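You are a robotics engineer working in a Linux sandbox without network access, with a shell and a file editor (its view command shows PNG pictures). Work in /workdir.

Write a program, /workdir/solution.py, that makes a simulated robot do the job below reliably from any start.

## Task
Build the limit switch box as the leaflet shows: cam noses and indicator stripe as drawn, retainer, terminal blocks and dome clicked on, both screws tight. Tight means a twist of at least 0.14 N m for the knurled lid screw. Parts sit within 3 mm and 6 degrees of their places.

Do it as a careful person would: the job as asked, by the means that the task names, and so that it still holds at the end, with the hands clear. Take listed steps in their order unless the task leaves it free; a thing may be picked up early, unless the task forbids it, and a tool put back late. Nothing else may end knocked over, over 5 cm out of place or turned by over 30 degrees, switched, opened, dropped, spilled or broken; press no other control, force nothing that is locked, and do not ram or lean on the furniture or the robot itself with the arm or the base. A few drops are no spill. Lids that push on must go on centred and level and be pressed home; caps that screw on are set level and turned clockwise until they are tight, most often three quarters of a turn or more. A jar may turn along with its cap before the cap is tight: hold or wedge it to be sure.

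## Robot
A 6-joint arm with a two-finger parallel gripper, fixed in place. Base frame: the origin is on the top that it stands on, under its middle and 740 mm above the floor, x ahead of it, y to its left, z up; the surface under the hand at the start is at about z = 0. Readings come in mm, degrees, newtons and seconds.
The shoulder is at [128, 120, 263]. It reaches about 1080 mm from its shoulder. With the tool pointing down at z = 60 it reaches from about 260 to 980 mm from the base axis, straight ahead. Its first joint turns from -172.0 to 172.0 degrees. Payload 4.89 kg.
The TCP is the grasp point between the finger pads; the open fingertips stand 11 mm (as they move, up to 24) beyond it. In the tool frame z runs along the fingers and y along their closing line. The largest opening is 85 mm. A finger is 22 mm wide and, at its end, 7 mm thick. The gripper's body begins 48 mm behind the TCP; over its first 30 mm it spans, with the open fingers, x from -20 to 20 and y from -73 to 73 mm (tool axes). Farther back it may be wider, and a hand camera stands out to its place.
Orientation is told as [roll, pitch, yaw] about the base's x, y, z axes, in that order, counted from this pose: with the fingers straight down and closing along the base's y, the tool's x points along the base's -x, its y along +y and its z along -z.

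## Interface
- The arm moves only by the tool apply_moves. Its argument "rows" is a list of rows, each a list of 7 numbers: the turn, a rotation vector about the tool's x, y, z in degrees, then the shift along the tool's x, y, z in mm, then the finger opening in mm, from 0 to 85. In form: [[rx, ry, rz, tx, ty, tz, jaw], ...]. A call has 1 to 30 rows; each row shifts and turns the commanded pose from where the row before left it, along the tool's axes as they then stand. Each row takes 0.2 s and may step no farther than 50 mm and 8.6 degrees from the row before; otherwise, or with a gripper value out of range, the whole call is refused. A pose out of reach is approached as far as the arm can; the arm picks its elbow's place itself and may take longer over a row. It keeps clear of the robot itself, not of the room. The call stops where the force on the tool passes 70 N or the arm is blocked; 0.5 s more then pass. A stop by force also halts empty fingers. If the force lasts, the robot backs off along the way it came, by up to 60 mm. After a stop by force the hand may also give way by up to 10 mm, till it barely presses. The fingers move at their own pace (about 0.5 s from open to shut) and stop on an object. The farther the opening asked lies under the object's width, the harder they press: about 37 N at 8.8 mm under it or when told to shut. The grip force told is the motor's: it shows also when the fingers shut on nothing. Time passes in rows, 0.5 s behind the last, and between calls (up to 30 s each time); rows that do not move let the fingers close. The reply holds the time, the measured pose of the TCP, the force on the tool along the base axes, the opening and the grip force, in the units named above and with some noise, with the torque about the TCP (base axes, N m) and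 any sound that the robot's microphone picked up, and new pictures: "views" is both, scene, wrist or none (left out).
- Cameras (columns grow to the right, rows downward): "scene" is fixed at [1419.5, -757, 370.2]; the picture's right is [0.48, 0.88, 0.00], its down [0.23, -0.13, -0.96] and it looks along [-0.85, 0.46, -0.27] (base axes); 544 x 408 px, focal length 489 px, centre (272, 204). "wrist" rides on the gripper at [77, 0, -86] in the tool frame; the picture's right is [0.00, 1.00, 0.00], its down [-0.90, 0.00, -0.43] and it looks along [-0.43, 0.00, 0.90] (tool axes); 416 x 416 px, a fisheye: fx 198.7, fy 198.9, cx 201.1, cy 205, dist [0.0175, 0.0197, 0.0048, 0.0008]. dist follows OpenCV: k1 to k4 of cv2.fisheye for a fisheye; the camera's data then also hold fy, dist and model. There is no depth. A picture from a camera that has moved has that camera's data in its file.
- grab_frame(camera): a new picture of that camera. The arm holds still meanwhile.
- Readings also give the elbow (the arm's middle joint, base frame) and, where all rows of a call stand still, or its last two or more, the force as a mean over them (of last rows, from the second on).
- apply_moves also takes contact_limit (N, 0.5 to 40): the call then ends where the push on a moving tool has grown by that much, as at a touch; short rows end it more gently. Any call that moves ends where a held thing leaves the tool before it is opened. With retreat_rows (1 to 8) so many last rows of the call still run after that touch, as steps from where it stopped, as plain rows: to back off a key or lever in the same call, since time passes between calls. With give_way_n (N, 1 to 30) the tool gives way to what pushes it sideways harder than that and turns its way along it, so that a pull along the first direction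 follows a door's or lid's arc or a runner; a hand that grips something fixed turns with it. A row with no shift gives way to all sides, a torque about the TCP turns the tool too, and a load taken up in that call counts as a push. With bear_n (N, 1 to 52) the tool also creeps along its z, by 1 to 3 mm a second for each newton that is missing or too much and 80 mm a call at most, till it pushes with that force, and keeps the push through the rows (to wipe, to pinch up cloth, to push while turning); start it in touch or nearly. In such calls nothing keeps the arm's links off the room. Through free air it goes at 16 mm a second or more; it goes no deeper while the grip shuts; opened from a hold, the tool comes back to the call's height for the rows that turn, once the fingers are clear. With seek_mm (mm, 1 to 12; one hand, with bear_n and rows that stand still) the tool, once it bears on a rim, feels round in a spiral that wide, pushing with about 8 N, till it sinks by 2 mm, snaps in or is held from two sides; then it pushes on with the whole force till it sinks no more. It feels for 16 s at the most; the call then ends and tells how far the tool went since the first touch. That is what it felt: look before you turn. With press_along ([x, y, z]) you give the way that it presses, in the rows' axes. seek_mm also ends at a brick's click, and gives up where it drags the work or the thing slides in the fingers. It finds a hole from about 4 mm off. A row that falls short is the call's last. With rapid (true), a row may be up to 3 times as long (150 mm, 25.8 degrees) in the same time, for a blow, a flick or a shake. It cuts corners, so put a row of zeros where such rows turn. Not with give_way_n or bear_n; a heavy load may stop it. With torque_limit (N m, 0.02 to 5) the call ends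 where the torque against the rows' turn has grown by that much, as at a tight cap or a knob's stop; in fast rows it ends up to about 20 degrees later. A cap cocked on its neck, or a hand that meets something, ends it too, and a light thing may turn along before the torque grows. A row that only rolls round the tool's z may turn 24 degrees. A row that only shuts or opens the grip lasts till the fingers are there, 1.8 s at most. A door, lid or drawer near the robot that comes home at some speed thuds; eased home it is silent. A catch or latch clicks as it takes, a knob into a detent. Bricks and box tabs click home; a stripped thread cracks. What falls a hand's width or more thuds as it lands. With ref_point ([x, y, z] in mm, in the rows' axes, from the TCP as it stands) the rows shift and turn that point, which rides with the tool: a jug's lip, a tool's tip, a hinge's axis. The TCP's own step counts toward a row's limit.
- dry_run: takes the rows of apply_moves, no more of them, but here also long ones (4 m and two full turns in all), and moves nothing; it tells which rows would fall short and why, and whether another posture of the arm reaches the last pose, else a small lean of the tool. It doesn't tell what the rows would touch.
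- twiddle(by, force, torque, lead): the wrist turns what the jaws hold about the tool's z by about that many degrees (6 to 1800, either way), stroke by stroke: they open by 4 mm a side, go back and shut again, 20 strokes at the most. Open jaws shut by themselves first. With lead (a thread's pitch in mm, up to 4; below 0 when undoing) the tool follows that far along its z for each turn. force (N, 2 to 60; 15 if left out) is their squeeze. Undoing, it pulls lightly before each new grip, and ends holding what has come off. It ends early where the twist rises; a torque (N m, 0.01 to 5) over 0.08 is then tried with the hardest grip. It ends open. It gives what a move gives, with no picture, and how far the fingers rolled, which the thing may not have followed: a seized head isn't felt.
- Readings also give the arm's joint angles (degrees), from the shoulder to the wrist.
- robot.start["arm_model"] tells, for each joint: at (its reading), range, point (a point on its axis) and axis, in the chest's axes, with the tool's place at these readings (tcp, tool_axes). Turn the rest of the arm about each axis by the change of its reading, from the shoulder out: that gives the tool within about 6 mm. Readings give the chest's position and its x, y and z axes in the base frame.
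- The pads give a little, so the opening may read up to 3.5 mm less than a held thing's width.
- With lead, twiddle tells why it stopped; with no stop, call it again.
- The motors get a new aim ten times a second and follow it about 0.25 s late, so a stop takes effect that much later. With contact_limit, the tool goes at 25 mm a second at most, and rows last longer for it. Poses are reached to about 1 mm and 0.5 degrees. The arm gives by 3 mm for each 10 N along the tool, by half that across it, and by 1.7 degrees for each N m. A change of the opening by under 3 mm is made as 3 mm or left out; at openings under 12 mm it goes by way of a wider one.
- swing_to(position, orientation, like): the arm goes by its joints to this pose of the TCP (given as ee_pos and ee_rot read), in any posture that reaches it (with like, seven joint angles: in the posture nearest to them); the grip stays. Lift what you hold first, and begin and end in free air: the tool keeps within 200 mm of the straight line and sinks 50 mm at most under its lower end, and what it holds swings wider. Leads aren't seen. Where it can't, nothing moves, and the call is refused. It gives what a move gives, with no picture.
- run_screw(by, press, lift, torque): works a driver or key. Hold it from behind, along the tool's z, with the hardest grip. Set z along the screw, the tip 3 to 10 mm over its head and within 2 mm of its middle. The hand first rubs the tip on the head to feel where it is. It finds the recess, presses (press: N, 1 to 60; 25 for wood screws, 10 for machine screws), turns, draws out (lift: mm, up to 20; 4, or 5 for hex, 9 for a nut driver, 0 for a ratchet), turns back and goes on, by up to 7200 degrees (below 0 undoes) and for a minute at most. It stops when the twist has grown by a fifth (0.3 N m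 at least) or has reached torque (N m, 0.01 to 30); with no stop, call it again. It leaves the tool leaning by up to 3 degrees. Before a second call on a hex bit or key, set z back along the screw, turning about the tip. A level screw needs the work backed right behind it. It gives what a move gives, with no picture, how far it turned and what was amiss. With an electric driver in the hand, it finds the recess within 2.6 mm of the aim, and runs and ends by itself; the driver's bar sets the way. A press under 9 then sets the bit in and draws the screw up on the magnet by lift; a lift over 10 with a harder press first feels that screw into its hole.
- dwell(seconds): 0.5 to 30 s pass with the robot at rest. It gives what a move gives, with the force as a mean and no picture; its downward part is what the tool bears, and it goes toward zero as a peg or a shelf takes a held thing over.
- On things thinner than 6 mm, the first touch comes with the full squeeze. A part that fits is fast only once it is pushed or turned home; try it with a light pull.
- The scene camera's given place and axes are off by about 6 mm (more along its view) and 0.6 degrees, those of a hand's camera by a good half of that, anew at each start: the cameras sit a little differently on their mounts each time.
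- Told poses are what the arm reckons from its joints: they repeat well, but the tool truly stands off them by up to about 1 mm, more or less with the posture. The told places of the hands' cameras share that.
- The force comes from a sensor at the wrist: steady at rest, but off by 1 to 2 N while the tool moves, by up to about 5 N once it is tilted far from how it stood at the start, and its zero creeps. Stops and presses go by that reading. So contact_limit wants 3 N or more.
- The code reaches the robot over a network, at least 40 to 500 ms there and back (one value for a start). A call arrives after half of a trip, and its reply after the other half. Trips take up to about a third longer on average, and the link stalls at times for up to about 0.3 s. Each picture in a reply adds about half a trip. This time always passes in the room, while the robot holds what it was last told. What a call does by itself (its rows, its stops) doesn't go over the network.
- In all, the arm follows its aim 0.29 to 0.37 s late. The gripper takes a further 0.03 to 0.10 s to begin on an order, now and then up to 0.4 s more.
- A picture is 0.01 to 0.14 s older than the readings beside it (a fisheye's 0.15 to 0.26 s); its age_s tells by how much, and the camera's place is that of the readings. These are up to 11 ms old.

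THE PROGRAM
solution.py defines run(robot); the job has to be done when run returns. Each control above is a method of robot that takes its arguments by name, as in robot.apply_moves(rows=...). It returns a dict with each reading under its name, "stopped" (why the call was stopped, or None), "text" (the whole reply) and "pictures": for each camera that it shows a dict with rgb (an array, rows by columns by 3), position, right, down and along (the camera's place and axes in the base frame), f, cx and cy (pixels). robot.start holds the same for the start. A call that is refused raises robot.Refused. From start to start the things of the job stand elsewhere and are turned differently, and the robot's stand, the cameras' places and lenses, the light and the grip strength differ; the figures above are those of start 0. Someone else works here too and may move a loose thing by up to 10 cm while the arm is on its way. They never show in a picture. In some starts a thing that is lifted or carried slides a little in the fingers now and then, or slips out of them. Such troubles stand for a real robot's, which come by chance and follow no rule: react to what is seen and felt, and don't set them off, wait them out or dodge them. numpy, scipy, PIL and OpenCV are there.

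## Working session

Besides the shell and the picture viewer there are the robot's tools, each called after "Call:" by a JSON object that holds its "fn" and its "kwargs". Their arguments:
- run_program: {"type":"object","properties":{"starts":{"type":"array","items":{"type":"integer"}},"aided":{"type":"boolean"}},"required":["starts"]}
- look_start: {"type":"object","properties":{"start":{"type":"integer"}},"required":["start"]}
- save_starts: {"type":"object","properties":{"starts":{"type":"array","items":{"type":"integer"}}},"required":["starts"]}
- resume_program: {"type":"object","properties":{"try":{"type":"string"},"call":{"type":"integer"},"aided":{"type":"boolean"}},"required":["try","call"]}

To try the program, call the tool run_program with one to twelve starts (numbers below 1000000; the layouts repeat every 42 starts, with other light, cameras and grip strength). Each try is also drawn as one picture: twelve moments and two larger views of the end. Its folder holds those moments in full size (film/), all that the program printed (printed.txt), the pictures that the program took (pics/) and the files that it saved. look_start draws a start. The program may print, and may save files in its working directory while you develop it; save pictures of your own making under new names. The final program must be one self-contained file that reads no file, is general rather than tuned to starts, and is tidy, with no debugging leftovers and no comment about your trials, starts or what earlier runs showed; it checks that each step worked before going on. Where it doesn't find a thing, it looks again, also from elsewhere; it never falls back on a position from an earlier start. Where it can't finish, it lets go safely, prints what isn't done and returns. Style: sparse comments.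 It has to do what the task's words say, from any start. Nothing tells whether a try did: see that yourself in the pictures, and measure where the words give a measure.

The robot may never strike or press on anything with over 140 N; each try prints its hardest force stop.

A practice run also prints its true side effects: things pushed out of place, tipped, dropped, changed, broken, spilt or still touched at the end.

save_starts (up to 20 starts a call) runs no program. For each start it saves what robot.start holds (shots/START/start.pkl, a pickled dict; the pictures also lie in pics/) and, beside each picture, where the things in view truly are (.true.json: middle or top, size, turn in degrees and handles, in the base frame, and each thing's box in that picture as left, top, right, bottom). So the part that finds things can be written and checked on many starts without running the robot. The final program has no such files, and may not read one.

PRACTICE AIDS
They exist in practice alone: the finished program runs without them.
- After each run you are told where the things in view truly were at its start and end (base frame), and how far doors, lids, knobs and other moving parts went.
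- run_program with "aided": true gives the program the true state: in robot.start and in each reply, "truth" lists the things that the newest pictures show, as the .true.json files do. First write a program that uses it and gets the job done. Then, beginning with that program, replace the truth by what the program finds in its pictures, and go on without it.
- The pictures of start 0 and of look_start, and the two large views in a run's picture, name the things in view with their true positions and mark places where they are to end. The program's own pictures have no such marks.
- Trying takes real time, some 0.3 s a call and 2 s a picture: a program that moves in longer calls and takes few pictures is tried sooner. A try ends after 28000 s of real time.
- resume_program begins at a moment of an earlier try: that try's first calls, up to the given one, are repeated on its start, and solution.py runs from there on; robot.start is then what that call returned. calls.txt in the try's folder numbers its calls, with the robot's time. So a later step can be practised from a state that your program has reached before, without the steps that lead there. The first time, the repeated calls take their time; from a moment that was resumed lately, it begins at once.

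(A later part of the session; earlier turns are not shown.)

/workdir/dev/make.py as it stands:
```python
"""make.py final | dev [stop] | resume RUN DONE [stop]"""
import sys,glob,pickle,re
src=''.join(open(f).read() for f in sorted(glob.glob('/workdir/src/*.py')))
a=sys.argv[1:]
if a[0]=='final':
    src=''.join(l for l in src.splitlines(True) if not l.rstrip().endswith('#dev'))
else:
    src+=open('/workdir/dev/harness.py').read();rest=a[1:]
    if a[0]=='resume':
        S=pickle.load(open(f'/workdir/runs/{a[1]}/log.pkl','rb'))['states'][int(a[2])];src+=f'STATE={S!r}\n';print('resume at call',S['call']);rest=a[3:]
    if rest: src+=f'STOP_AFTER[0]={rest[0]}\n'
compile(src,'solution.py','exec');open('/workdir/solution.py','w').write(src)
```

```bash
cd /workdir && cat src/70_builder.py
```

```text
# ---------------------------------------------------------------- building

class Builder(Handler):
    """Works through the leaflet."""

    def __init__(self, robot):
        arm = Arm(robot)
        super().__init__(arm, Bench(arm))
        self.done = self.retries = 0
        self.at_seat = self.tight = False

    def explore(self):
        bench = self.bench
        views = bench.look_around()
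        bench.edge_past_leaflet()
        views = bench.find_fixtures(views)
        views = bench.survey(places_within(bench.box.pose, 1080, 680), views)
        bench.take_stock(views)
        self.leaflet_home = bench.leaflet
        if self.make_way():
            views = bench.survey(places_within(bench.box.pose, 1080, 680))
        bench.calibrate()
        bench.update_large(views)
        bench.take_stock(views)
        bench.mark_places()
        self.make_way()

    def build(self):
        if self.bench.box is None:  #dev
            self.explore()
            checkpoint(self)  #dev
        for step in STEPS[self.done:]:
            self.fit(step)
            self.done += 1
            checkpoint(self)  #dev

    def clear_up(self):
        """Puts down what is held, puts the leaflet back and takes the hand away."""
        if self.load:
            with contextlib.suppress(Mishap, Stuck):
                self.put_aside(self.lean)
        if self.load:
            self.arm.move(placed(self.arm.aim, self.arm.aim[:3, 3] * [1, 1, 0]), speed=25, contact_limit=4)
            self.let_go(self.width + 10, 60)
        self.put_leaflet_back()
        self.lift(max(0, 220 - self.arm.aim[2, 3]))

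    def fit(self, step):
        """Fits one part, mending what goes wrong on the way."""
        thing, drives, setbacks, self.retries = None, 0, 0, 0
        for _ in range(16):
            self.at_seat = thing is not None
            try:
                if thing is None:
                    drives = 0
                    if step.kind is DRUM:
                        self.square_shaft()
                    self.fetch(step)
                    self.insert(step)
                elif step.forced and drives < 3 and self.is_within(step, thing, step.forced + 2):
                    drives += 1
                    self.tighten(step, thing) if step.kind is SCREW else self.press_on(step)
                elif step.kind is SCREW and drives:
                    break
                else:
                    drives = 0
                    self.take_back(step, thing)
                    self.insert(step)
            except (Mishap, OutOfReach) as mishap:
                note('MISHAP', mishap)  #dev
                self.recover(step)
                if isinstance(mishap, OutOfReach):
                    setbacks += 1
                    if setbacks > 4:
                        raise
                    if not (self.load or self.make_way(45)) and setbacks == 2:
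                        self.put_leaflet_back()
            if thing in self.bench.things:
                self.bench.things.remove(thing)
            thing = self.inspect(step) if self.at_seat and not self.load else None
            if thing and self.is_home(step, thing, drives):
                thing.fixed = True
                self.bench.unsettled.clear()
                self.bench.failed.clear()
                return
        raise Stuck(f"the {step.kind.name} could not be fitted")

    def recover(self, step):
        """Puts the part down for a fresh grip; the shaft, which can only be laid flat, gets more tries first."""
        self.retries += 1
        if self.load and (step.kind is not SHAFT or self.retries % 3 == 0):
            self.at_seat = False
            with contextlib.suppress(Mishap):
                self.put_aside(self.lean or 50 * (step.kind is SHAFT))

    def is_within(self, step, thing, height):
        """Whether the part stands straight on its seat, or no more than this over it."""
        offset = inv(self.bench.box.pose @ step.seat) @ thing.pose
        turned = abs(wrap(yaw_of(offset), step.kind.period)) if step.kind.period else 0
        return np.hypot(*offset[:2, 3]) < 2.2 and offset[2, 3] < height and tilt_of(offset) < 5 and turned < 5

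    def is_home(self, step, thing, drives):
        if step.kind is SCREW:
            return self.tight and drives and self.is_within(step, thing, 2.8)
        if step.clicks:
            return self.is_within(step, thing, 2.5 if self.arm.clicked else 1.0) and (self.arm.clicked or drives > 2)
        return self.is_within(step, thing, 1.2 if step.forced else 2.6) and (drives or not step.forced)

    def fetch(self, step):
        """Ends with the part in the fingers, held so that it can be fitted."""
        bench, kind = self.bench, step.kind

        def suits(pose):
            needs_turning = tilt_of(pose) > 10 and kind not in (SCREW, SHAFT)
            return needs_turning or fitting_grasp(step, pose, bench.box.pose, room)

        for _ in range(8):
            if self.load:
                return
            thing = bench.find(kind)
            room = bench.room(thing)
            note('found', kind.name, thing.pose[:3, 3], round(yaw_of(thing.pose)), round(tilt_of(thing.pose)), round(thing.score, 2))  #dev
            sketch(thing.views[0], [(thing.shape, thing.pose)])  #dev
            fitting = fitting_grasp(step, thing.pose, bench.box.pose, room)
            grasp = fitting or staging_grasp(kind, thing.pose, room)
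            if not grasp:
                if not self.make_way():
                    self.drag_clear(thing)
                continue
            note('fitting' if fitting else 'staging', round(grasp.cost), round(grasp.lean), round(grasp.end_lean), grasp.opening)  #dev
            square = self.take(thing, grasp)
            if fitting and square:
                self.measure_load()
                return self.lift(40)
            self.lift(30)
            self.put_aside(grasp.end_lean if square else grasp.lean, suits)
        raise Stuck(f"the {kind.name} can't be brought into a pose in which it can be taken")

    def take_back(self, step, thing):
        """Lifts off a part that has stuck on its way."""
        yaws = yaw_of(thing.pose) - yaw_of(step.seat) + np.array(step.hands)
        grasps = [upright_grasp(step.kind, thing.pose, yaw, step.tips) for yaw in yaws]
        grasp = min(grasps, key=lambda grasp: abs(posture(grasp.tool[None])[2][0]))
        grasp.opening = round(grasp.width + 7)
        self.take(thing, grasp)
        self.measure_load()
        self.lift(max(10, step.entry + 10 - (inv(self.bench.box.pose @ step.seat) @ thing.pose)[2, 3]))

    def insert(self, step):
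        arm, bench = self.arm, self.bench
        room = bench.room()
        seat = seat_for(step, bench.box.pose, self.held, room, reserve=0.1)
        if seat is None:
            raise Mishap("the hand has no room at the seat")
        self.travel(raised(seat @ inv(self.held), step.entry + 8), room)
        self.at_seat = True
        bench.look()
        if step.kind is not SHAFT and self.has_slid() and self.retries < 5:
            raise Mishap(f"the {step.kind.name} has slid in the fingers")
        goal = bench.drift([(self.load.shape, arm.pose @ self.held)]) @ seat @ inv(self.held)
        arm.reach(raised(goal, step.entry + 3))
        arm.clicked = False
        if not self.feel_in(step, goal):
            self.lift(step.entry + 10 - (arm.pose[2, 3] - goal[2, 3]))
            self.held = self.held @ flat(yaw=90 * (step.kind is SHAFT))
            raise Mishap(f"the {step.kind.name} does not go in")
        self.press([step.push], goal)
        self.let_go(self.width + 6, step.entry + 25)

    def feel_in(self, step, goal):
        """Lowers the part until only the last stretch is left, feeling for the way where it catches."""
        arm, tries, last = self.arm, 0, np.inf
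        while tries < 4:
            gap = self.touch_down(placed(arm.aim, [*arm.aim[:2, 3], goal[2, 3] - 3])) - 3
            note('gap', round(gap, 1), arm.pose[:2, 3] - goal[:2, 3])  #dev
            if gap < max(step.forced + 1.5, 7 if step.kind is SHAFT else 2.6):
                return True
            tries, last = (tries if gap > last - 3 else 0) + 1, gap
            if tries % 2 or not step.kind.period:
                self.bear(10, [STILL] * 3, seek_mm=3 + tries)
            else:
                self.bear(8, [[0, 0, tries * turn / 2, 0, 0, 0] for turn in (1, 1, -1, -1, -1, -1, 1, 1) for _ in range(2)])
            self.bear(2, [STILL] * 4)
        return False

    def press(self, forces, goal):
        for force in forces:
            self.bear(force, [STILL] * 8)
            note('press', force, round(self.arm.pose[2, 3] - goal[2, 3], 1), self.arm.clicked)  #dev
            if self.arm.clicked:
                break
        self.bear(2, [STILL] * 5)

    def press_on(self, step):
        """Presses a part home with the closed fingertips."""
        seat = self.bench.box.pose @ step.seat
        top = carry(seat, EZ * step.kind.shape.points[:, 2].max()) + EZ * finger_tip(0)
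        tools = np.array([pointing_down(top, yaw_of(self.bench.box.pose) + hand) for hand in step.hands])
        tool = tools[np.abs(posture(tools)[2]).argmin()]
        self.arm.jaw = 0.0
        self.travel(raised(tool, step.forced + 8), self.bench.room())
        self.touch_down(raised(tool, -3))
        self.press((18, 30, 42, 52), tool)
        self.lift(40)

    def inspect(self, step):
        """The part as it stands on or over its seat; None if it isn't there."""
        bench, shape = self.bench, step.kind.shape
        seat = bench.box.pose @ step.seat
        thing = Thing(shape, seat, step.kind)
        bench.things.append(thing)
        views, screens = bench.look_closely(thing), bench.screens(thing)
        guesses = [raised(seat, height) for height in np.arange(-3, step.entry + 3, 1.5)]
        spread = np.array([1, 1, 1, 1, 1, 3 * bool(step.kind.period)])
        thing.pose, thing.score = locate(shape, guesses, views, 5, screens, spread, keep=4)
        if thing.score < 0.3 and step.kind is SCREW:
            thing.pose, thing.score = locate(shape, guesses[:8], views, 14, screens, spread * [1, 1, 1, 4, 4, 1], keep=4)
        thing.views = views
        note('inspect', step.kind.name, round(thing.score, 2), (inv(seat) @ thing.pose)[:3, 3], turn_of(inv(seat) @ thing.pose))  #dev
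        for view in views: sketch(view, [(shape, thing.pose, screens)])  #dev
        if thing.score > 0.3:
            return thing
        bench.things.remove(thing)
        bench.unsettled.append(seat[:3, 3])
        return None

    def square_shaft(self):
        """Pinches the shaft's square top, which turns it and the cams true to the box."""
        box = self.bench.box.pose
        tools = np.array([pointing_down(carry(box, EZ * (96 + finger_tip(6))), yaw_of(box) + turn)
                          for turn in range(0, 360, 90)])
        tool = tools[np.abs(posture(tools)[2]).argmin()]
        if not self.load:
            self.arm.jaw = 18.0
            self.travel(raised(tool, 22), self.bench.room())
            if self.touch_down(tool) < 3:
                self.arm.grip(2)
            self.let_go(18, 30)

    def tighten(self, step, thing):
        """Turns the screw by its knurled head; it is tight when the twist is reached twice running."""
        arm, box = self.arm, self.bench.box.pose
        pose = placed(box, [*(box @ step.seat)[:2, 3], thing.pose[2, 3]])
        grasps = [upright_grasp(SCREW, pose, yaw_of(box) + turn, step.tips) for turn in range(0, 360, 90)]
        grasp = min(grasps, key=lambda grasp: abs(posture(grasp.tool[None])[2][0]))
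        arm.jaw = grasp.width + 10
        self.travel(raised(grasp.tool, 25), self.bench.room())
        self.touch_down(grasp.tool)
        self.tight = (arm.twiddle(1800) or arm.twiddle(1800)) and arm.twiddle(30)
        self.lift(40)


def run(robot):
    builder = Builder(robot)
    restore(builder)  #dev
    for stage in (builder.build, builder.clear_up):
        try:
            stage()
        except (Stuck, Mishap, robot.Refused) as problem:
            print(f"Trouble: {problem}.")
    if builder.done < len(STEPS):
        print("Not fitted:", ", ".join(step.kind.name for step in STEPS[builder.done:]))
    else:
        print("The limit switch box is built.")
```

```bash
cd /workdir && python3 dev/make.py dev && cat dev/harness.py && cat dev/brief.sh
```

```text
# ---- dev harness
import pickle,base64,time,traceback,zlib
np.set_printoptions(suppress=True,precision=1,linewidth=250)
TRACE=[];LOG=[];SKETCH=[];NCALL=[0];NOW=[0.0];STOP_AFTER=[99];STATES={}
def _fmt(x):
    if isinstance(x,dict): return '{'+', '.join(f'{k}:{_fmt(v)}' for k,v in x.items())+'}'
    if isinstance(x,tuple): return '('+' '.join(_fmt(v) for v in x)+')'
    return str(x)
def note(*a): TRACE.append(f'# {NCALL[0]} '+' '.join(_fmt(x) for x in a))
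def sketch(view,*sets):
    for items in sets:
        P=carry(items[0][1],items[0][0].middle);mm=1.0*np.ptp(items[0][0].points,axis=0).max()+6;n=240
        c=view.project(P[None])[0];s=n/(2*min(208,mm*200/np.linalg.norm(P-view.eye)));M=np.array([[s,0,n/2-s*c[0]],[0,s,n/2-s*c[1]]])
        im=cv2.warpAffine(view.rgb.astype(np.uint8),M,(n,n),flags=cv2.INTER_CUBIC)
        for it in items:
            for p in (view.contour(it[0],it[1],it[2] if len(it)>2 else ())[1]@M[:,:2].T+M[:,2])[::2]: cv2.circle(im,(int(p[0]*8),int(p[1]*8)),6,(255,0,255),-1,cv2.LINE_AA,3)
        SKETCH.append((NCALL[0],cv2.imencode('.jpg',im[...,::-1])[1].tobytes()))
class _Spy:
    def __init__(s,r): s.r=r;s.start=r.start;s.Refused=r.Refused;s.last=None;s.so=[]
    def __getattr__(s,name):
        def call(**k):
            NCALL[0]+=1
            try: d=getattr(s.r,name)(**k)
            except s.r.Refused as e: TRACE.append(f'{NCALL[0]} {name} REFUSED {e}');raise
            s.last=d
            if name=='grab_frame': TRACE.append(f'{NCALL[0]} pic {len(LOG)}');return d
            o={a:b for a,b in k.items() if a not in('rows','press_along')}
            if 'rows' in k: o['n']=len(k['rows']);o['j']=round(k['rows'][-1][6])
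            extra=[l for l in d['text'].split('\n') if not l.startswith(('time_s','ee_','contact_f','mean f','torque:','opening','grasp_f','joint','elbow','chest'))]
            ex=' | '.join(extra).replace("the force on the tool changed by as much as was asked; the commanded pose now lies on the row's line, as far along as the tool got",'touch');so=[x for x in ex.split(' | ') if x.startswith('stops so far')];ex=' | '.join(x for x in ex.split(' | ') if x not in s.so);s.so=so or s.so
            if 'ee_pos' in d: TRACE.append(f"{NCALL[0]} {name[:7]} {_fmt(o)} t={d['time_s']} p={d['ee_pos']} r={d['ee_rot']} F={d.get('mean force',d['contact_force'])} T={d['torque']} o={d['opening']} g={d['grasp_force']} {ex}")
            else: TRACE.append(f'{NCALL[0]} {name} {ex}')
            return d
        return call
_look=Arm.look
def _logged(self):
    v=_look(self);d=self.robot.last;pic=dict(d['pictures']['wrist']);pic['rgb']=cv2.imencode('.png',pic['rgb'])[1].tobytes() if KEEP_PICS else None
    LOG.append(dict(tag=str(NCALL[0]),pic=pic,tool=v.tool.copy(),opening=self.opening,truth=d.get('truth'),mount=self.mount.copy()));return v
Arm.look=_logged
KEEP_PICS=False
_KINDS={k.name:k for k in (*SMALL_KINDS,LID)}
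def _state(b):
    B=b.bench;a=b.arm
    th=[('box' if t is B.box else 'stand' if t is B.stand else t.kind.name if t.kind else t.shape.corners[0][:len(t.shape.corners[0])//2,:2].tolist(),t.pose.tolist(),None if t.colour is None else list(map(float,t.colour)),t.fixed,float(t.score)) for t in B.things]
    return dict(call=NCALL[0],things=th,leaflet=B.leaflet.tolist(),tint=B.tint.tolist(),mount=a.mount.tolist(),offs=np.array(a.camera_offsets[-25:]).tolist(),aim=a.aim.tolist(),jaw=a.jaw,done=b.done,outline=hull(B.places[:,:2]).tolist(),home=b.leaflet_home.tolist(),trail=b.leaflet_trail[:])
class _Halt(BaseException): pass
def checkpoint(b):
    STATES[b.done]=_state(b);note('CHECKPOINT',b.done,'t',b.arm.reply['time_s'],'real',round(time.time()-NOW[0]),'cpu',round(time.process_time()))
    if b.done>=STOP_AFTER[0]: raise _Halt
def restore(b):
    if not STATE: return
    S=STATE;B=b.bench;a=b.arm;NCALL[0]=S['call'];b.done=S['done'];B.leaflet=np.array(S['leaflet']);B.tint=np.array(S['tint']);a.mount[:]=S['mount'];a.camera_offsets=list(np.array(S['offs']));a.aim=np.array(S['aim']);a.jaw=S['jaw'];b.leaflet_home=np.array(S['home']);b.leaflet_trail=S.get("trail") or [(0,0,0)]+[tuple(S["offset"])]*any(S["offset"])
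    for k,p,c,f,sc in S['things']:
        kind=_KINDS.get(k) if isinstance(k,str) else None
        t=Thing(kind.shape if kind else HOUSING if k=='box' else STAND if k=='stand' else Shape().prism(np.array(k),0,24,0),np.array(p),kind,None if c is None else np.array(c),f,sc or (0.5 if kind in (LID,SHAFT) else 0));B.things.append(t)
        if k=='box': B.box=t
        if k=='stand': B.stand=t
    o=np.array(S['outline'],np.float32);P=places_within(B.box.pose,1100,700,15)*[1,1,0];B.places=P[[cv2.pointPolygonTest(o,p[:2].tolist(),True)>-1 for p in P]];B.look()
_run=run
def run(robot):
    NOW[0]=time.time()
    try: _run(_Spy(robot))
    except _Halt: pass
    except Exception: print(traceback.format_exc()[-1500:]);TRACE.append(traceback.format_exc())
    finally:
        open('trace.txt','w').write('\n'.join(TRACE)+'\n');pickle.dump(dict(log=LOG,sketch=SKETCH,states=STATES),open('log.pkl','wb'))
        print('calls',NCALL[0],'pics',len(LOG),'real',round(time.time()-NOW[0]),'cpu',round(time.process_time()),'done',max(STATES,default=None),'mishaps',sum('MISHAP' in l for l in TRACE))
STATE=None
#!/bin/bash
# brief.sh RUN [from to]: only the unusual
awk -v a=${2:-0} -v b=${3:-99999} '{n=($1=="#")?$2:$1} n>=a&&n<=b' /workdir/runs/$1/trace.txt | python3 -c "
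import sys,re
for l in sys.stdin:
    l=l.rstrip();w=l.split();show=False
    if l.startswith('#'):
        t=w[2];num=lambda s:[float(x) for x in re.findall(r'-?\d+\.?\d*',s)]
        if t in('MISHAP','drag'): show=True
        elif t=='found': show=float(w[-1])<.45
        elif t=='pre': show=float(w[3])<.4 or max(map(abs,num(l[l.index('['):])))>1.3
        elif t=='hold': v=num(l[l.index('['):]);show=w[3]=='1' and (float(w[4])<.2 or max(map(abs,v[:3]))>1.3 or max(map(abs,v[3:]))>3)
        elif t=='gap': show=float(w[3])>34
        elif t=='inspect': v=num(l[l.index('inspect'):]);show=v[0]<.42 or max(map(abs,v[1:3]))>1.4 or v[3]>5.2
        elif t=='drift': show=float(w[3])<.45
        elif t=='examine': show=max(float(x) for x in re.findall(r' (-?\d\.\d+)\)',l))<.42
    else: show=bool(re.search('leant|thud|crack|out of reach|passed its|REFUSED|stops so|left the|blocked|Error|line ',l));l=re.sub(r' (T|g|r)=(\[[^]]*\]|\S+)','',l)
    if show: print(l[:${W:-190}])
"
```

Call:
{"fn": "run_program", "kwargs": {"starts": [70,115], "aided": true}}

```text
start 70: the program ran to its end; ended at 1977 s after 766 calls; force stops 0; side effects: none; picture: runs/028_start70/film.png
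truly, at the start (base frame, mm): shaft bush middle [509.0, -492.0, 9.0], turned -152.0 degrees; cam shaft middle [715.0, -205.0, 51.0], turned 0.0 degrees; red cam middle [760.0, -560.0, 5.0], turned 171.0 degrees; cam spacer middle [558.0, -200.0, 5.0], turned 72.0 degrees; green cam middle [825.0, -357.0, 5.0], turned -122.0 degrees; microswitch middle [347.0, -149.0, 5.0], turned 121.0 degrees; microswitch middle [356.0, -336.0, 5.0], turned -67.0 degrees; switch insulator middle [316.0, -398.0, 4.0], turned -173.0 degrees; switch box lid middle [208.0, -244.0, 30.0], turned -176.0 degrees; indicator drum middle [825.0, -113.0, 8.0], turned -41.0 degrees; switch retainer middle [202.0, -482.0, 6.0], turned -1.0 degrees; grey terminal block middle [730.0, -293.0, 8.0], turned -83.0 degrees; blue terminal block middle [479.0, -442.0, 8.0], turned 157.0 degrees; yellow terminal block middle [881.0, -465.0, 8.0], turned 119.0 degrees; knurled lid screw middle [700.0, -440.0, 6.0], turned 78.0 degrees; knurled lid screw middle [912.0, -238.0, 6.0], turned 6.0 degrees
truly, at the end (base frame, mm): switch box lid middle [550.0, -320.0, 64.0], turned 180.0 degrees; indicator drum middle [551.0, -321.0, 101.0], turned 0.0 degrees; knurled lid screw middle [478.0, -320.0, 59.0], turned 112.0 degrees; knurled lid screw middle [622.0, -320.0, 59.0], turned 146.0 degrees; clear dome middle [550.0, -320.0, 102.0], turned -128.0 degrees; limit switch box leaflet middle [494.0, 17.0, 133.0], turned 3.0 degrees
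The limit switch box is built.
calls 766 pics 223 real 1810 cpu 162 done 17 mishaps 2

start 115: the program ran to its end; ended at 1526 s after 604 calls; force stops 0; side effects: none; picture: runs/028_start115/film.png
truly, at the start (base frame, mm): shaft bush middle [777.0, -468.0, 9.0], turned 53.0 degrees; cam shaft middle [715.0, -155.0, 51.0], turned 0.0 degrees; red cam middle [726.0, -411.0, 5.0], turned 26.0 degrees; cam spacer middle [941.0, -235.0, 5.0], turned -170.0 degrees; green cam middle [578.0, -443.0, 5.0], turned 16.0 degrees; microswitch middle [351.0, -321.0, 5.0], turned 12.0 degrees; microswitch middle [471.0, -459.0, 5.0], turned 169.0 degrees; switch insulator middle [161.0, -374.0, 4.0], turned 168.0 degrees; switch box lid middle [336.0, -184.0, 30.0], turned -66.0 degrees; indicator drum middle [830.0, -365.0, 8.0], turned -63.0 degrees; switch retainer middle [202.0, -364.0, 6.0], turned -18.0 degrees; grey terminal block middle [472.0, -373.0, 8.0], turned 170.0 degrees; blue terminal block middle [711.0, -471.0, 8.0], turned -6.0 degrees; yellow terminal block middle [730.0, -356.0, 8.0], turned -15.0 degrees; knurled lid screw middle [937.0, -353.0, 6.0], turned 144.0 degrees; knurled lid screw middle [545.0, -154.0, 6.0], turned 155.0 degrees
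truly, at the end (base frame, mm): switch box lid middle [550.0, -270.0, 64.0], turned 0.0 degrees; indicator drum middle [550.0, -271.0, 101.0], turned 0.0 degrees; knurled lid screw middle [478.0, -270.0, 59.0], turned 117.0 degrees; knurled lid screw middle [622.0, -270.0, 59.0], turned 85.0 degrees; clear dome middle [550.0, -270.0, 102.0], turned 24.0 degrees; limit switch box leaflet middle [562.0, 48.0, 133.0], turned 2.0 degrees
The limit switch box is built.
calls 604 pics 173 real 1418 cpu 139 done 17 mishaps 0
```

```bash
cd /workdir && for s in 70 115; do echo == $s; grep -c leant runs/028_start$s/trace.txt; bash dev/brief.sh 028_start$s; done; head -c 1500 runs/028_start70/trace.txt
```

```text
== 70
0
# 231 MISHAP the fingers did not close on the microswitch
# 235 examine [ 355.8 -336.2    4. ] {microswi:(0.02 -0.04)}
# 243 examine [836.2  42.5  12. ] {microswi:(0.25 0.18)}
# 435 drag [36.  0.  0.]
# 560 hold 1 0.18 [0.1 0.1 0. ] [-0.   0.   0.8]
# 560 MISHAP the lid has slid in the fingers
== 115
0
# 161 inspect spacer 0.57 [1.2 1.5 1.3] [-0.7  0.2  0. ]
1 apply_m {n:2, j:85} t=1.1 p=[210.3, -519.1, 400.3] r=[-0.1, 0.0, 0.0] F=[0.0, 0.2, -0.3] T=[-0.03, 0.0, 0.0] o=85.1 g=0.0 
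2 apply_m {n:14, j:85} t=4.7 p=[209.1, -498.3, 490.1] r=[0.3, 0.0, -88.2] F=[0.35, 0.23, 0.69] T=[0.0, 0.05, 0.01] o=85.1 g=0.1 
3 pic 0
4 apply_m {n:18, j:85} t=9.4 p=[209.3, -498.4, 489.7] r=[0.1, -0.2, 31.9] F=[-0.06, -0.12, 0.03] T=[0.02, -0.03, 0.0] o=85.1 g=0.1 
5 pic 1
6 apply_m {n:30, j:85} t=16.4 p=[209.3, -498.5, 489.8] r=[0.0, 0.1, 151.8] F=[0.0, 0.5, 0.4] T=[-0.07, 0.02, 0.01] o=85.1 g=0.1 
7 apply_m {n:3, j:85} t=17.8 p=[209.3, -498.5, 489.8] r=[0.0, 0.1, 151.9] F=[-0.25, 0.29, 0.35] T=[-0.1, -0.06, 0.0] o=85.1 g=0.0 
8 pic 2
# 8 edging past
9 apply_m {n:30, j:85} t=25.8 p=[487.5, -219.3, 508.1] r=[0.1, -0.1, -86.7] F=[-0.1, -0.3, 0.5] T=[0.04, -0.04, 0.0] o=85.1 g=0.0 
10 apply_m {n:27, j:85} t=32.0 p=[501.8, 75.7, 522.6] r=[-0.2, -0.1, 10.0] F=[0.39, -0.1, 0.32] T=[0.0, 0.06, -0.01] o=85.1 g=0.1 
11 apply_m {n:4, j:85} t=33.6 p=[503.2, 75.8, 520.3] r=[0.2, 0.2, 9.5] F=[0.39, 0.29, 0.21] T=[-0.03, 0.07, 0.0] o=85.1 g=0.1 
12 apply_m {n:10, j:85} t=36.4 p=[445.8, 0.3, 350.2] r=[0.1, 0.0, 2.7] F=[0.42, 0.17, -0.57] T=[-0.01, -0.02, 0.01] o=85.1 g=0.1 
13 pic 3
14 apply_m {n:16, j:85} t=40.7 p=[606.1, 8.7, 349.8] r=[0.2, 0.0, 92.7] F=[-0.34, 0.35, 0.63] T=[-0.02, -0.03, 0.0] o=85.1 g=0.1 
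15 pic 4
# 15 leaflet 2 0.66 [ 2.3 -7.1  0.3] 0.2
16 apply_m {n:9, j:85} t=43.7 p=[586.0, -91.4, 314.2] r=[0.3, -0.2, 60.1] F=[0.18, 0.01, 0.38] T=[-0.09, -
```

View /workdir/runs/028_start70/film.png

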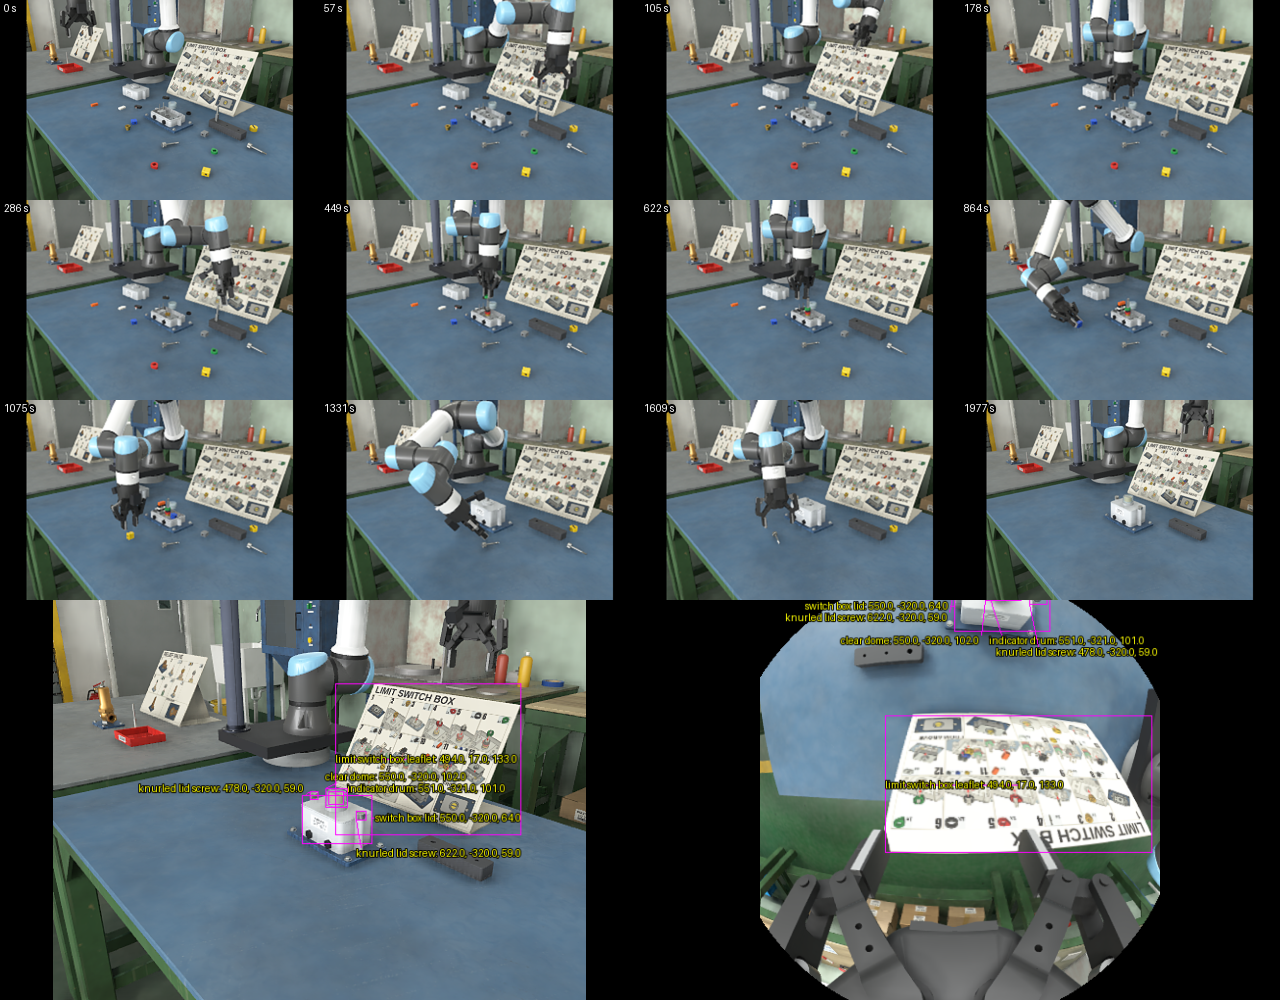

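```bash
cd /workdir && cat src/10_geometry.py src/12_parts.py src/13_kinds.py src/15_hand.py
```

```text
"""Builds the limit switch box: finds every part with the hand camera, fits it and checks the result."""
import contextlib
import dataclasses
import functools
import itertools

import cv2
import numpy as np
from scipy.spatial.transform import Rotation

EX, EY, EZ = np.eye(3)


# ---------------------------------------------------------------- geometry

def unit(v):
    v = np.asarray(v, float)
    return v / np.maximum(np.linalg.norm(v, axis=-1, keepdims=True), 1e-9)


def wrap(angle, period=360.0):
    return (angle + period / 2) % period - period / 2


def frame(position=(0, 0, 0), turn=(0, 0, 0)):
    """A 4x4 pose from a position and a rotation vector in degrees."""
    pose = np.eye(4)
    pose[:3, :3] = Rotation.from_rotvec(np.array(turn, float), degrees=True).as_matrix()
    pose[:3, 3] = position
    return pose


def flat(x=0.0, y=0.0, z=0.0, yaw=0.0):
    return frame((x, y, z), (0, 0, yaw))


def spin(axis, angle):
    return frame(turn=np.asarray(axis) * angle)


def inv(pose):
    out = np.eye(4)
    out[:3, :3] = pose[:3, :3].T
    out[:3, 3] = -pose[:3, :3].T @ pose[:3, 3]
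    return out


def carry(pose, points):
    return np.asarray(points, float) @ pose[:3, :3].T + pose[:3, 3]


def turn_of(pose):
    return Rotation.from_matrix(pose[:3, :3]).as_rotvec(degrees=True)


def yaw_of(pose):
    return np.degrees(np.arctan2(pose[1, 0] - pose[0, 1], pose[0, 0] + pose[1, 1]))


def tilt_of(pose):
    return np.degrees(np.arccos(np.clip(pose[2, 2], -1, 1)))


def apart(a, b):
    """Distance and angle between two poses."""
    return np.linalg.norm(a[:3, 3] - b[:3, 3]), np.linalg.norm(turn_of(inv(a) @ b))


def placed(pose, position):
    out = pose.copy()
    out[:3, 3] = position
    return out


def raised(pose, height):
    return flat(z=height) @ pose


def circle(radius, x=0.0, y=0.0, n=32):
    a = np.arange(n) * 2 * np.pi / n
    return np.c_[x + radius * np.cos(a), y + radius * np.sin(a)]


def hull(*outlines):
    points = np.vstack(outlines).astype(np.float32)
    return cv2.convexHull(points)[:, 0].astype(float)


def rect(length, width, corner=0.0, x=0.0, y=0.0):
    signs = np.array([[1, 1], [-1, 1], [-1, -1], [1, -1]])
    centres = signs * [length / 2 - corner, width / 2 - corner] + [x, y]
    return hull(*(circle(corner, *c, n=16) for c in centres)) if corner else centres


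class Shape:
    """A rigid thing as convex prisms, with sample points on the edges that a camera can see."""

    def __init__(self, spacing=1.5):
        self.spacing = spacing
        self.solids, self.corners, self.rows = [], [], []
        self._skin = None

    def _add(self, point, along, face_a, face_b, smooth, weight, pose):
        rotate = pose[:3, :3].T
        n = len(point)
        self.rows.append(np.c_[carry(pose, point), along @ rotate, face_a @ rotate, face_b @ rotate,
                               np.broadcast_to(smooth, n), np.full(n, weight)])

    def ring(self, outline, z, facing=1, hole=False, weight=1.0, pose=np.eye(4)):
        """The rim of a face at this height; a hole or a marking shows only from the face's side."""
        sides = np.roll(outline, -1, 0) - outline
        run = np.r_[0, np.cumsum(np.linalg.norm(sides, axis=1))]
        n = max(12, 4 * round(run[-1] / self.spacing / 4))
        at = (np.arange(n) + 0.5) * run[-1] / n
        i = np.searchsorted(run, at) - 1
        along = np.c_[unit(sides)[i], np.zeros(n)]
        point = np.c_[outline[i], np.full(n, z)] + along * (at - run[i])[:, None]
        cap = np.tile(EZ * facing, (n, 1))
        self._add(point, along, cap, cap if hole else np.cross(along, EZ), 0, weight, pose)
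        return self

    def prism(self, outline, low, high, weight=1.0, rims=(1, 1), pose=np.eye(4)):
        sides = unit(np.roll(outline, -1, 0) - outline)
        outward = np.c_[sides[:, 1], -sides[:, 0], np.zeros(len(sides))]
        normals = np.r_[outward, [EZ, -EZ]] @ pose[:3, :3].T
        offsets = np.r_[(outward[:, :2] * outline).sum(1), high, -low] + normals @ pose[:3, 3]
        self.solids.append((normals, offsets))
        self.corners.append(carry(pose, [(*p, z) for z in (low, high) for p in outline]))
        if weight:
            for z, facing, share in zip((low, high), (-1, 1), rims):
                if share:
                    self.ring(outline, z, facing, weight=weight * share, pose=pose)
            n = max(1, round((high - low) / self.spacing) - 1)
            before = np.roll(outward, 1, 0)
            for z in np.linspace(low, high, n + 2)[1:-1]:
                self._add(np.c_[outline, np.full(len(outline), z)], np.tile(EZ, (len(outline), 1)),
                          before, outward, (before * outward).sum(1) > 0.7, weight, pose)
        return self

    def edges(self, pose, eye, screens=()):
        """Visible edge samples in the shape's frame: points, directions, weights, and which are outline."""
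        if len(self.rows) > 1:
            self.rows = [np.vstack(self.rows)]
        rows = self.rows[0]
        local_eye = carry(inv(pose), eye)
        sight = local_eye - rows[:, :3]
        a, b = (rows[:, 6:9] * sight).sum(1) > 0, (rows[:, 9:12] * sight).sum(1) > 0
        keep = np.where(rows[:, 12] > 0, a != b, a | b)
        rows, outline = rows[keep], (a != b)[keep]
        start = rows[:, :3] + 0.15 * (rows[:, 6:9] + rows[:, 9:12])
        clear = ~self.hides(start, local_eye)
        for other, where in screens:
            clear &= ~other.hides(carry(inv(where) @ pose, start), carry(inv(where), eye))
        rows = rows[clear]
        return rows[:, :3], rows[:, 3:6], rows[:, 13], outline[clear]

    def hides(self, points, eye):
        hidden = np.zeros(len(points), bool)
        for normals, offsets in self.solids:
            start = points @ normals.T - offsets
            slope = normals @ eye - offsets - start
            at = -start / np.where(np.abs(slope) < 1e-9, 1e-9, slope)
            enter = np.where(slope < 0, at, 0).max(1, initial=0)
            hidden |= enter < np.where(slope >= 0, at, 1).min(1, initial=1)
        return hidden

    def gap(self, points):
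        """Roughly how far each point stands outside the shape."""
        return np.min([(points @ normals.T - offsets).max(1) for normals, offsets in self.solids], axis=0)

    @property
    def skin(self):
        """Points about 4 mm apart on the sides of the prisms."""
        if self._skin is None:
            walls = []
            for corners in self.corners:
                low, high = np.split(corners, 2)
                steps = np.linalg.norm(np.roll(low, -1, 0) - low, axis=1)
                if steps.max() > 4:
                    low = np.vstack([np.linspace(a, b, int(step / 4) + 1, endpoint=False)
                                     for a, b, step in zip(low, np.roll(low, -1, 0), steps)])
                rise = high[0] - low[0]
                walls += [low + rise * share for share in np.linspace(0, 1, int(np.linalg.norm(rise) / 4) + 2)]
            self._skin = np.vstack(walls)
        return self._skin

    @property
    def points(self):
        return np.vstack(self.corners)

    @property
    def middle(self):
        points = self.points
        return (points.min(0) + points.max(0)) / 2


# ---------------------------------------------------------------- the kit
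# Box frame: x runs from the switch posts to the terminal rail, the cable glands face -y.
# A part's frame has its origin under its middle, with z up as it is fitted.

def housing_shape():
    shape = Shape(2.0).ring(rect(130.2, 88.1, 10.3), 34.4, hole=True).ring(rect(117.7, 75.5, 4), 38.4, hole=True)
    for side in (1, -1):
        shape.prism(rect(120, 2.6, y=side * 39.4), 9, 38.1, 0).prism(rect(2.6, 78, x=side * 60.5), 9, 38.1, 0)
        shape.prism(rect(112, 3, y=side * 42.3), 9, 34.1, 0).prism(rect(3, 70, x=side * 63.3), 9, 34.1, 0)
        shape.prism(hull(circle(7.45, side * 72), rect(1, 14.9, x=side * 64)), 9, 34.1, 0)
        shape.ring(circle(7.45, side * 72), 34.1, hole=True, weight=0.7).ring(circle(3, side * 72), 34.1, hole=True)
        shape.prism(circle(2, -40, side * 11, 16), 35, 68, rims=(0, 1))
    shape.prism(rect(18, 34, 1, x=-40), 20, 35, rims=(0, 1))
    shape.prism(circle(11.7), 20, 28.3, rims=(0, 1)).ring(circle(8.35), 28.3, hole=True)
    shape.prism(rect(27.5, 65.7, x=38), 23, 25, rims=(0, 1))
    for x, y in itertools.product((86, -86), (44, -44)):
        shape.prism(circle(8.5, x, y, 8), 9, 15, 0)
    return shape.prism(rect(122, 80), 9, 20, 0).prism(rect(90, 8, y=-46), 12, 30, 0)


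FIXTURE_PLATE = Shape().prism(rect(196, 112, 3), 0, 9, 0)


def stand_shape(loaded):
    shape = Shape(2.0).prism(rect(150, 39.4, 4.5, x=50), 0, 28)
    if loaded:
        shape.prism(rect(10, 10), 28, 58, rims=(0, 1)).prism(circle(4.5), 58, 97, rims=(0, 1))
    return shape.ring(circle(3.1, 50), 28, hole=True).ring(circle(3.1, 100), 28, hole=True)


def bush_shape():
    shape = Shape(1.0).prism(circle(10.7), 11, 18).prism(circle(7.6), 0, 11, rims=(1, 0))
    return shape.ring(circle(5.2), 18, hole=True).ring(circle(5.2), 0, -1, hole=True)


def shaft_shape():
    shape = Shape(1.5).prism(rect(10, 10), 24, 54, rims=(0, 1)).prism(circle(4.5), 54, 81, rims=(0, 1))
    return shape.prism(rect(6, 6), 81, 93, rims=(0, 1)).prism(circle(4.5), 0, 24, rims=(0, 0))


def cam_shape():
    shape = Shape(1.0).prism(hull(circle(11.4), circle(4, 12.8, n=16)), 0, 9)
    return shape.ring(rect(10.4, 10.4), 9, hole=True).ring(rect(10.4, 10.4), 0, -1, hole=True)


def spacer_shape():
    return Shape(1.0).prism(circle(10.5), 0, 9).ring(circle(7.6), 9, hole=True).ring(circle(7.6), 0, -1, hole=True)


def plate_shape(width, height, faces=(1, -1)):
    shape = Shape(1.0).prism(rect(width, 33.9, 2.2), 0, height)
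    for side, facing in itertools.product((1, -1), faces):
        shape.ring(circle(2.2, 0, side * 11), height * (facing > 0), facing, hole=True)
    return shape


def switch_shape():
    shape = plate_shape(17.7, 10).prism(circle(3, 18.8, 1, 16), 2, 8, 1.5, rims=(0.5, 1))
    shape.prism(rect(15, 1.4), 3, 7, rims=(0.5, 1), pose=flat(13.2, -7.8, 0, 58))
    for y in (-9, 0, 9):
        shape.prism(rect(7, 1.5, x=-12.4, y=y), 4, 6, 0.3)
    return shape


def block_shape():
    shape = Shape(1.0).prism(rect(24, 15, 0.8), 0, 22).ring(rect(24.1, 15.1), 7)
    shape.ring(rect(6.4, 6.4), 0, -1, hole=True)
    for side in (1, -1):
        shape.ring(rect(6, 6), 12, hole=True, weight=1.5, pose=frame((0, 0, 13), (0, side * 90, 0)))
    return shape.ring(circle(2.5, 6), 22, hole=True).ring(circle(2.5, -6), 22, hole=True)


def lid_shape():
    shape = Shape(2.0).prism(rect(130.1, 88.1, 10.3), 0, 45).ring(circle(5), 59, hole=True)
    shape.prism(circle(23.9), 45, 55, 0.4, rims=(0, 1)).prism(circle(17.3), 55, 59, 0.5, rims=(0, 1))
    for side in (1, -1):
        shape.prism(hull(circle(7.45, side * 72), rect(1, 14.9, x=side * 64)), 0, 45)
        shape.ring(circle(3.3, side * 72), 45, hole=True)
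    return shape


def screw_shape():
    shape = Shape(1.0).prism(circle(8.6), 55, 67).prism(circle(2.5, n=16), 13, 55, rims=(0, 0))
    return shape.prism(circle(2.45, n=16), 0.4, 13, rims=(2.5, 0)).ring(circle(2.55, n=16), 13.6, -1, weight=1.5)


def drum_shape():
    return Shape(1.0).prism(circle(15), 0, 16).ring(rect(28, 5), 16, hole=True).ring(rect(6.5, 6.5), 0, -1, hole=True)


def dome_shape():
    return Shape(1.0).prism(circle(20.6), 0, 25).ring(circle(17.8), 25, hole=True, weight=0.3)


def retainer_shape():
    shape = Shape(1.0).prism(rect(14, 33.9, 1.5), 0, 11)
    return shape.ring(circle(2.2, 0, 11), 0, -1, hole=True).ring(circle(2.2, 0, -11), 0, -1, hole=True)


# The leaflet's origin is the middle of its lower edge; it faces -y.
BOARD = frame((0, 0, 2), (60, 0, 0))
BOARD_SIZE = np.array([420.0, 305.0])
LEAFLET = Shape(8.0).prism(rect(*BOARD_SIZE, y=152.5), -5, 0, pose=BOARD).prism(rect(420, 185, y=97.5), 0, 3)


def leaflet_bulk():
    """The leaflet in small pieces, so that heights and silhouettes follow it closely."""
    shape = Shape().prism(rect(330, 50, y=170), 0, 70, 0)
    for x in np.linspace(-157.5, 157.5, 4):
        shape.prism(rect(105, 190, x=x, y=95), 0, 4, 0)
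        for y in np.arange(12.7, 305, 25.4):
            shape.prism(rect(105, 25.4, x=x, y=y), -6, 0, 0, pose=BOARD)
    return shape


LEAFLET_BULK = leaflet_bulk()


UPRIGHT, UPSIDE_DOWN, ON_SIDE, ON_END = (0, 0, 0), (180, 0, 0), (90, 0, 0), (0, 90, 0)


@dataclasses.dataclass(eq=False)
class Kind:
    """A sort of part."""
    name: str
    shape: Shape
    period: float           # the turn about its axis that maps it onto itself; 0 if it is round
    held: tuple             # the heights between which the pads can hold it
    colour: tuple           # its tones less those of the table
    rests: tuple            # the turns in which it can lie
    pinched: str = ""       # the axes along which the fingers may close; none are named if its sides are round
    lowest: float = 1.5     # how far down the fingertips may go when it is upright
    squeeze: float = 85.0   # how far under its width the fingers are told to close

    @property
    def core(self):
        return np.linspace(*self.held, 12)[:, None] * EZ

    def mismatch(self, colour):
        spread = np.array([0.16, 0.05, 0.07]) + 0.13 * np.abs(self.colour)
        return np.linalg.norm((colour - np.array(self.colour)) / spread)

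    def resting(self, turn):
        """The poses, with the middle over the origin, in which it may lie with this turn."""
        pose = frame(turn=turn)
        pose[:3, 3] = -np.r_[carry(pose, self.shape.middle)[:2], carry(pose, self.shape.points)[:, 2].min()]
        period = self.period if abs(pose[2, 2]) > 0.99 else 360
        step = 6 if np.ptp(carry(pose, self.shape.points)[:, :2], axis=0).max() > 50 else 10
        return [flat(yaw=yaw) @ pose for yaw in np.arange(0, period or 1, step)]


STEEL = (0.15, -0.14, -0.25)
BUSH = Kind("bush", bush_shape(), 0, (11, 18), (-0.14, -0.29, -0.84), (UPRIGHT, UPSIDE_DOWN, (74, 0, 0)))
SHAFT = Kind("shaft", shaft_shape(), 180, (58, 81), STEEL, (ON_SIDE,), lowest=58)
RED_CAM = Kind("red cam", cam_shape(), 360, (0, 9), (-0.3, -0.85, -0.98), (UPRIGHT, ON_SIDE), "yz")
GREEN_CAM = Kind("green cam", cam_shape(), 360, (0, 9), (-0.34, 0.44, -0.04), (UPRIGHT, ON_SIDE), "yz")
SPACER = Kind("spacer", spacer_shape(), 0, (0, 9), (-0.71, -0.1, -0.16), (UPRIGHT, ON_SIDE))
SWITCH = Kind("microswitch", switch_shape(), 360, (0, 10), (-0.52, -0.18, -0.3),
              (UPRIGHT, UPSIDE_DOWN, ON_SIDE, (-90, 0, 0)), "yz")
INSULATOR = Kind("insulator", plate_shape(18, 8), 180, (0, 8), (0.5, -0.18, -0.34), (UPRIGHT, ON_SIDE, ON_END), "xyz")
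RETAINER = Kind("retainer", retainer_shape(), 180, (0, 11), (0.06, -0.56, -0.98),
                (UPRIGHT, UPSIDE_DOWN, ON_SIDE, ON_END), "xyz")
BLUE_BLOCK, YELLOW_BLOCK, GREY_BLOCK = (
    Kind(f"{name} terminal block", block_shape(), 180, (6, 20), colour, (ON_SIDE, UPRIGHT, ON_END, UPSIDE_DOWN), "xyz")
    for name, colour in (("blue", (-0.12, 0.14, 0.5)), ("yellow", (0.16, -0.23, -1.02)),
                         ("grey", (0.03, -0.14, -0.24))))
LID = Kind("lid", lid_shape(), 180, (46, 55), (0.45, -0.16, -0.3), (UPRIGHT,), lowest=47)
SCREW = Kind("lid screw", screw_shape(), 0, (55, 67), STEEL,
             ((83.3, 0, 0), (93, 0, 0), (74, 0, 0), UPSIDE_DOWN), lowest=53)
DRUM = Kind("indicator drum", drum_shape(), 180, (0, 16), (0.07, -0.23, -1.04), (UPRIGHT, UPSIDE_DOWN, ON_SIDE))
DOME = Kind("dome", dome_shape(), 0, (6, 25), (0.33, -0.12, -0.24), (UPRIGHT, ON_SIDE), squeeze=5)
SMALL_KINDS = (BUSH, SHAFT, RED_CAM, GREEN_CAM, SPACER, SWITCH, INSULATOR, RETAINER, BLUE_BLOCK, YELLOW_BLOCK,
               GREY_BLOCK, SCREW, DRUM, DOME)
HOUSING, STAND, LOADED_STAND = housing_shape(), stand_shape(False), stand_shape(True)
SHAFT_IN_STAND = flat(z=4)


@dataclasses.dataclass(eq=False)
class Step:
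    """One part of the leaflet's plan; places are in the box frame."""
    kind: Kind
    seat: np.ndarray
    entry: float             # how far over its seat it first meets something
    tips: float              # the fingertips' height on the part
    hands: tuple = (0, 180)  # the yaws of the hand for which there is room at the seat
    forced: float = 0.0      # the last stretch, which takes pressing or turning
    clicks: bool = False
    push: float = 8.0        # how hard it can be pushed without sliding in the fingers


ANY_HAND = tuple(range(0, 360, 30))
STEPS = [
    Step(BUSH, flat(z=18), 12, 11.5, forced=8, push=18),
    Step(SHAFT, flat(z=11.5), 25, 58, ANY_HAND),
    Step(RED_CAM, flat(z=36, yaw=180), 69, 1.5),
    Step(SPACER, flat(z=45), 60, 1.5),
    Step(GREEN_CAM, flat(z=54, yaw=-90), 51, 1.5, (90, 270)),
    Step(SWITCH, flat(-40, 0, 35), 33, 1.5),
    Step(INSULATOR, flat(-40, 0, 45), 23, 1.5),
    Step(SWITCH, flat(-40, 0, 53), 15, 1.5),
    Step(RETAINER, flat(-40, 0, 63), 5, 1.5, (0, 90, 180, 270), 3, True, 18),
    Step(BLUE_BLOCK, flat(38, 0, 25), 5, 9, (0, 180), 3, True, 18),
    Step(YELLOW_BLOCK, flat(38, -22, 25), 5, 14.5, (90, 270), 3, True, 18),
    Step(GREY_BLOCK, flat(38, 22, 25), 5, 14.5, (90, 270), 3, True, 18),
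    Step(LID, flat(z=34), 32, 47, ANY_HAND),
    Step(SCREW, flat(-72, 0, 25), 55, 59.5, ANY_HAND, 5),
    Step(SCREW, flat(72, 0, 25), 55, 59.5, ANY_HAND, 5),
    Step(DRUM, flat(z=93.3), 12, 3, ANY_HAND),
    Step(DOME, flat(z=89), 23, 10, ANY_HAND, 3, True),
]


# ---------------------------------------------------------------- the hand

DOWN = spin(EY, 180)
SIDEWAYS = np.array([[0, 0, 1, 0], [1, 0, 0, 0], [0, 1, 0, 0], [0, 0, 0, 1]], float)
CAMERA = frame((77, 0, -86), (0, -25.5, 0)) @ flat(yaw=90)
PAD_HALF_WIDTH, PAD_LENGTH = 11.0, 38.0


def finger_tip(opening):
    """How far the fingertips stand beyond the TCP."""
    return np.sqrt(57.15 ** 2 - (opening / 2 - 5.5) ** 2) - 32.7


def hand_shape(opening):
    return rounded_hand(round(opening * 2) / 2)


@functools.cache
def rounded_hand(opening):
    """Fingers, links and palm in the tool frame; outlines are in y and z."""
    y, tip = opening / 2, finger_tip(opening)
    knuckle = 66 + opening * 0.05
    pieces = [(11.0, [(y, tip), (y + 7, tip), (y + 7, tip - 38), (y, tip - 38)]),
              (8.0, [(y + 7, tip - 6), (y + 13.5, tip - 8), (y + 13.5, tip - 40), (y + 7, tip - 40)]),
              (14.0, [(y + 2, tip - 38), (y + 14, tip - 38), (y + 31, tip - 45), (knuckle, -72),
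                      (knuckle - 6, -88), (y + 2, tip - 50)]),
              (20.0, [(y + 1, tip - 38), (y + 13, tip - 38), (y + 13, tip - 50), (20, -85), (5, -85),
                      (y + 1, tip - 50)])]
    shape = Shape()
    for (half, outline), side in itertools.product(pieces, (1, -1)):
        shape.prism(hull(np.array(outline) * [side, 1]), -half, half, weight=0, pose=SIDEWAYS)
    palm = hull([(-25, -48), (25, -48), (43, -78), (-43, -78), (38, -100), (-38, -100)])
    return shape.prism(palm, -15, 15, weight=0, pose=SIDEWAYS)


@functools.cache
def hand_points(opening):
    """Points on the whole hand with its camera, sparser away from the fingertips."""
    body = Shape().prism(circle(44), -170, -78, 0).prism(rect(24, 42, x=-48), -112, -70, 0)
    body.prism(rect(66, 36, x=69), -150, -80, 0)
    points = np.vstack([hand_shape(opening).skin, body.skin])
    near = points[:, 2] > -15
    _, sparse = np.unique(np.round(points[~near] / 9), axis=0, return_index=True)
    return np.vstack([points[near], points[~near][sparse], hand_shape(opening).points, body.points])
```

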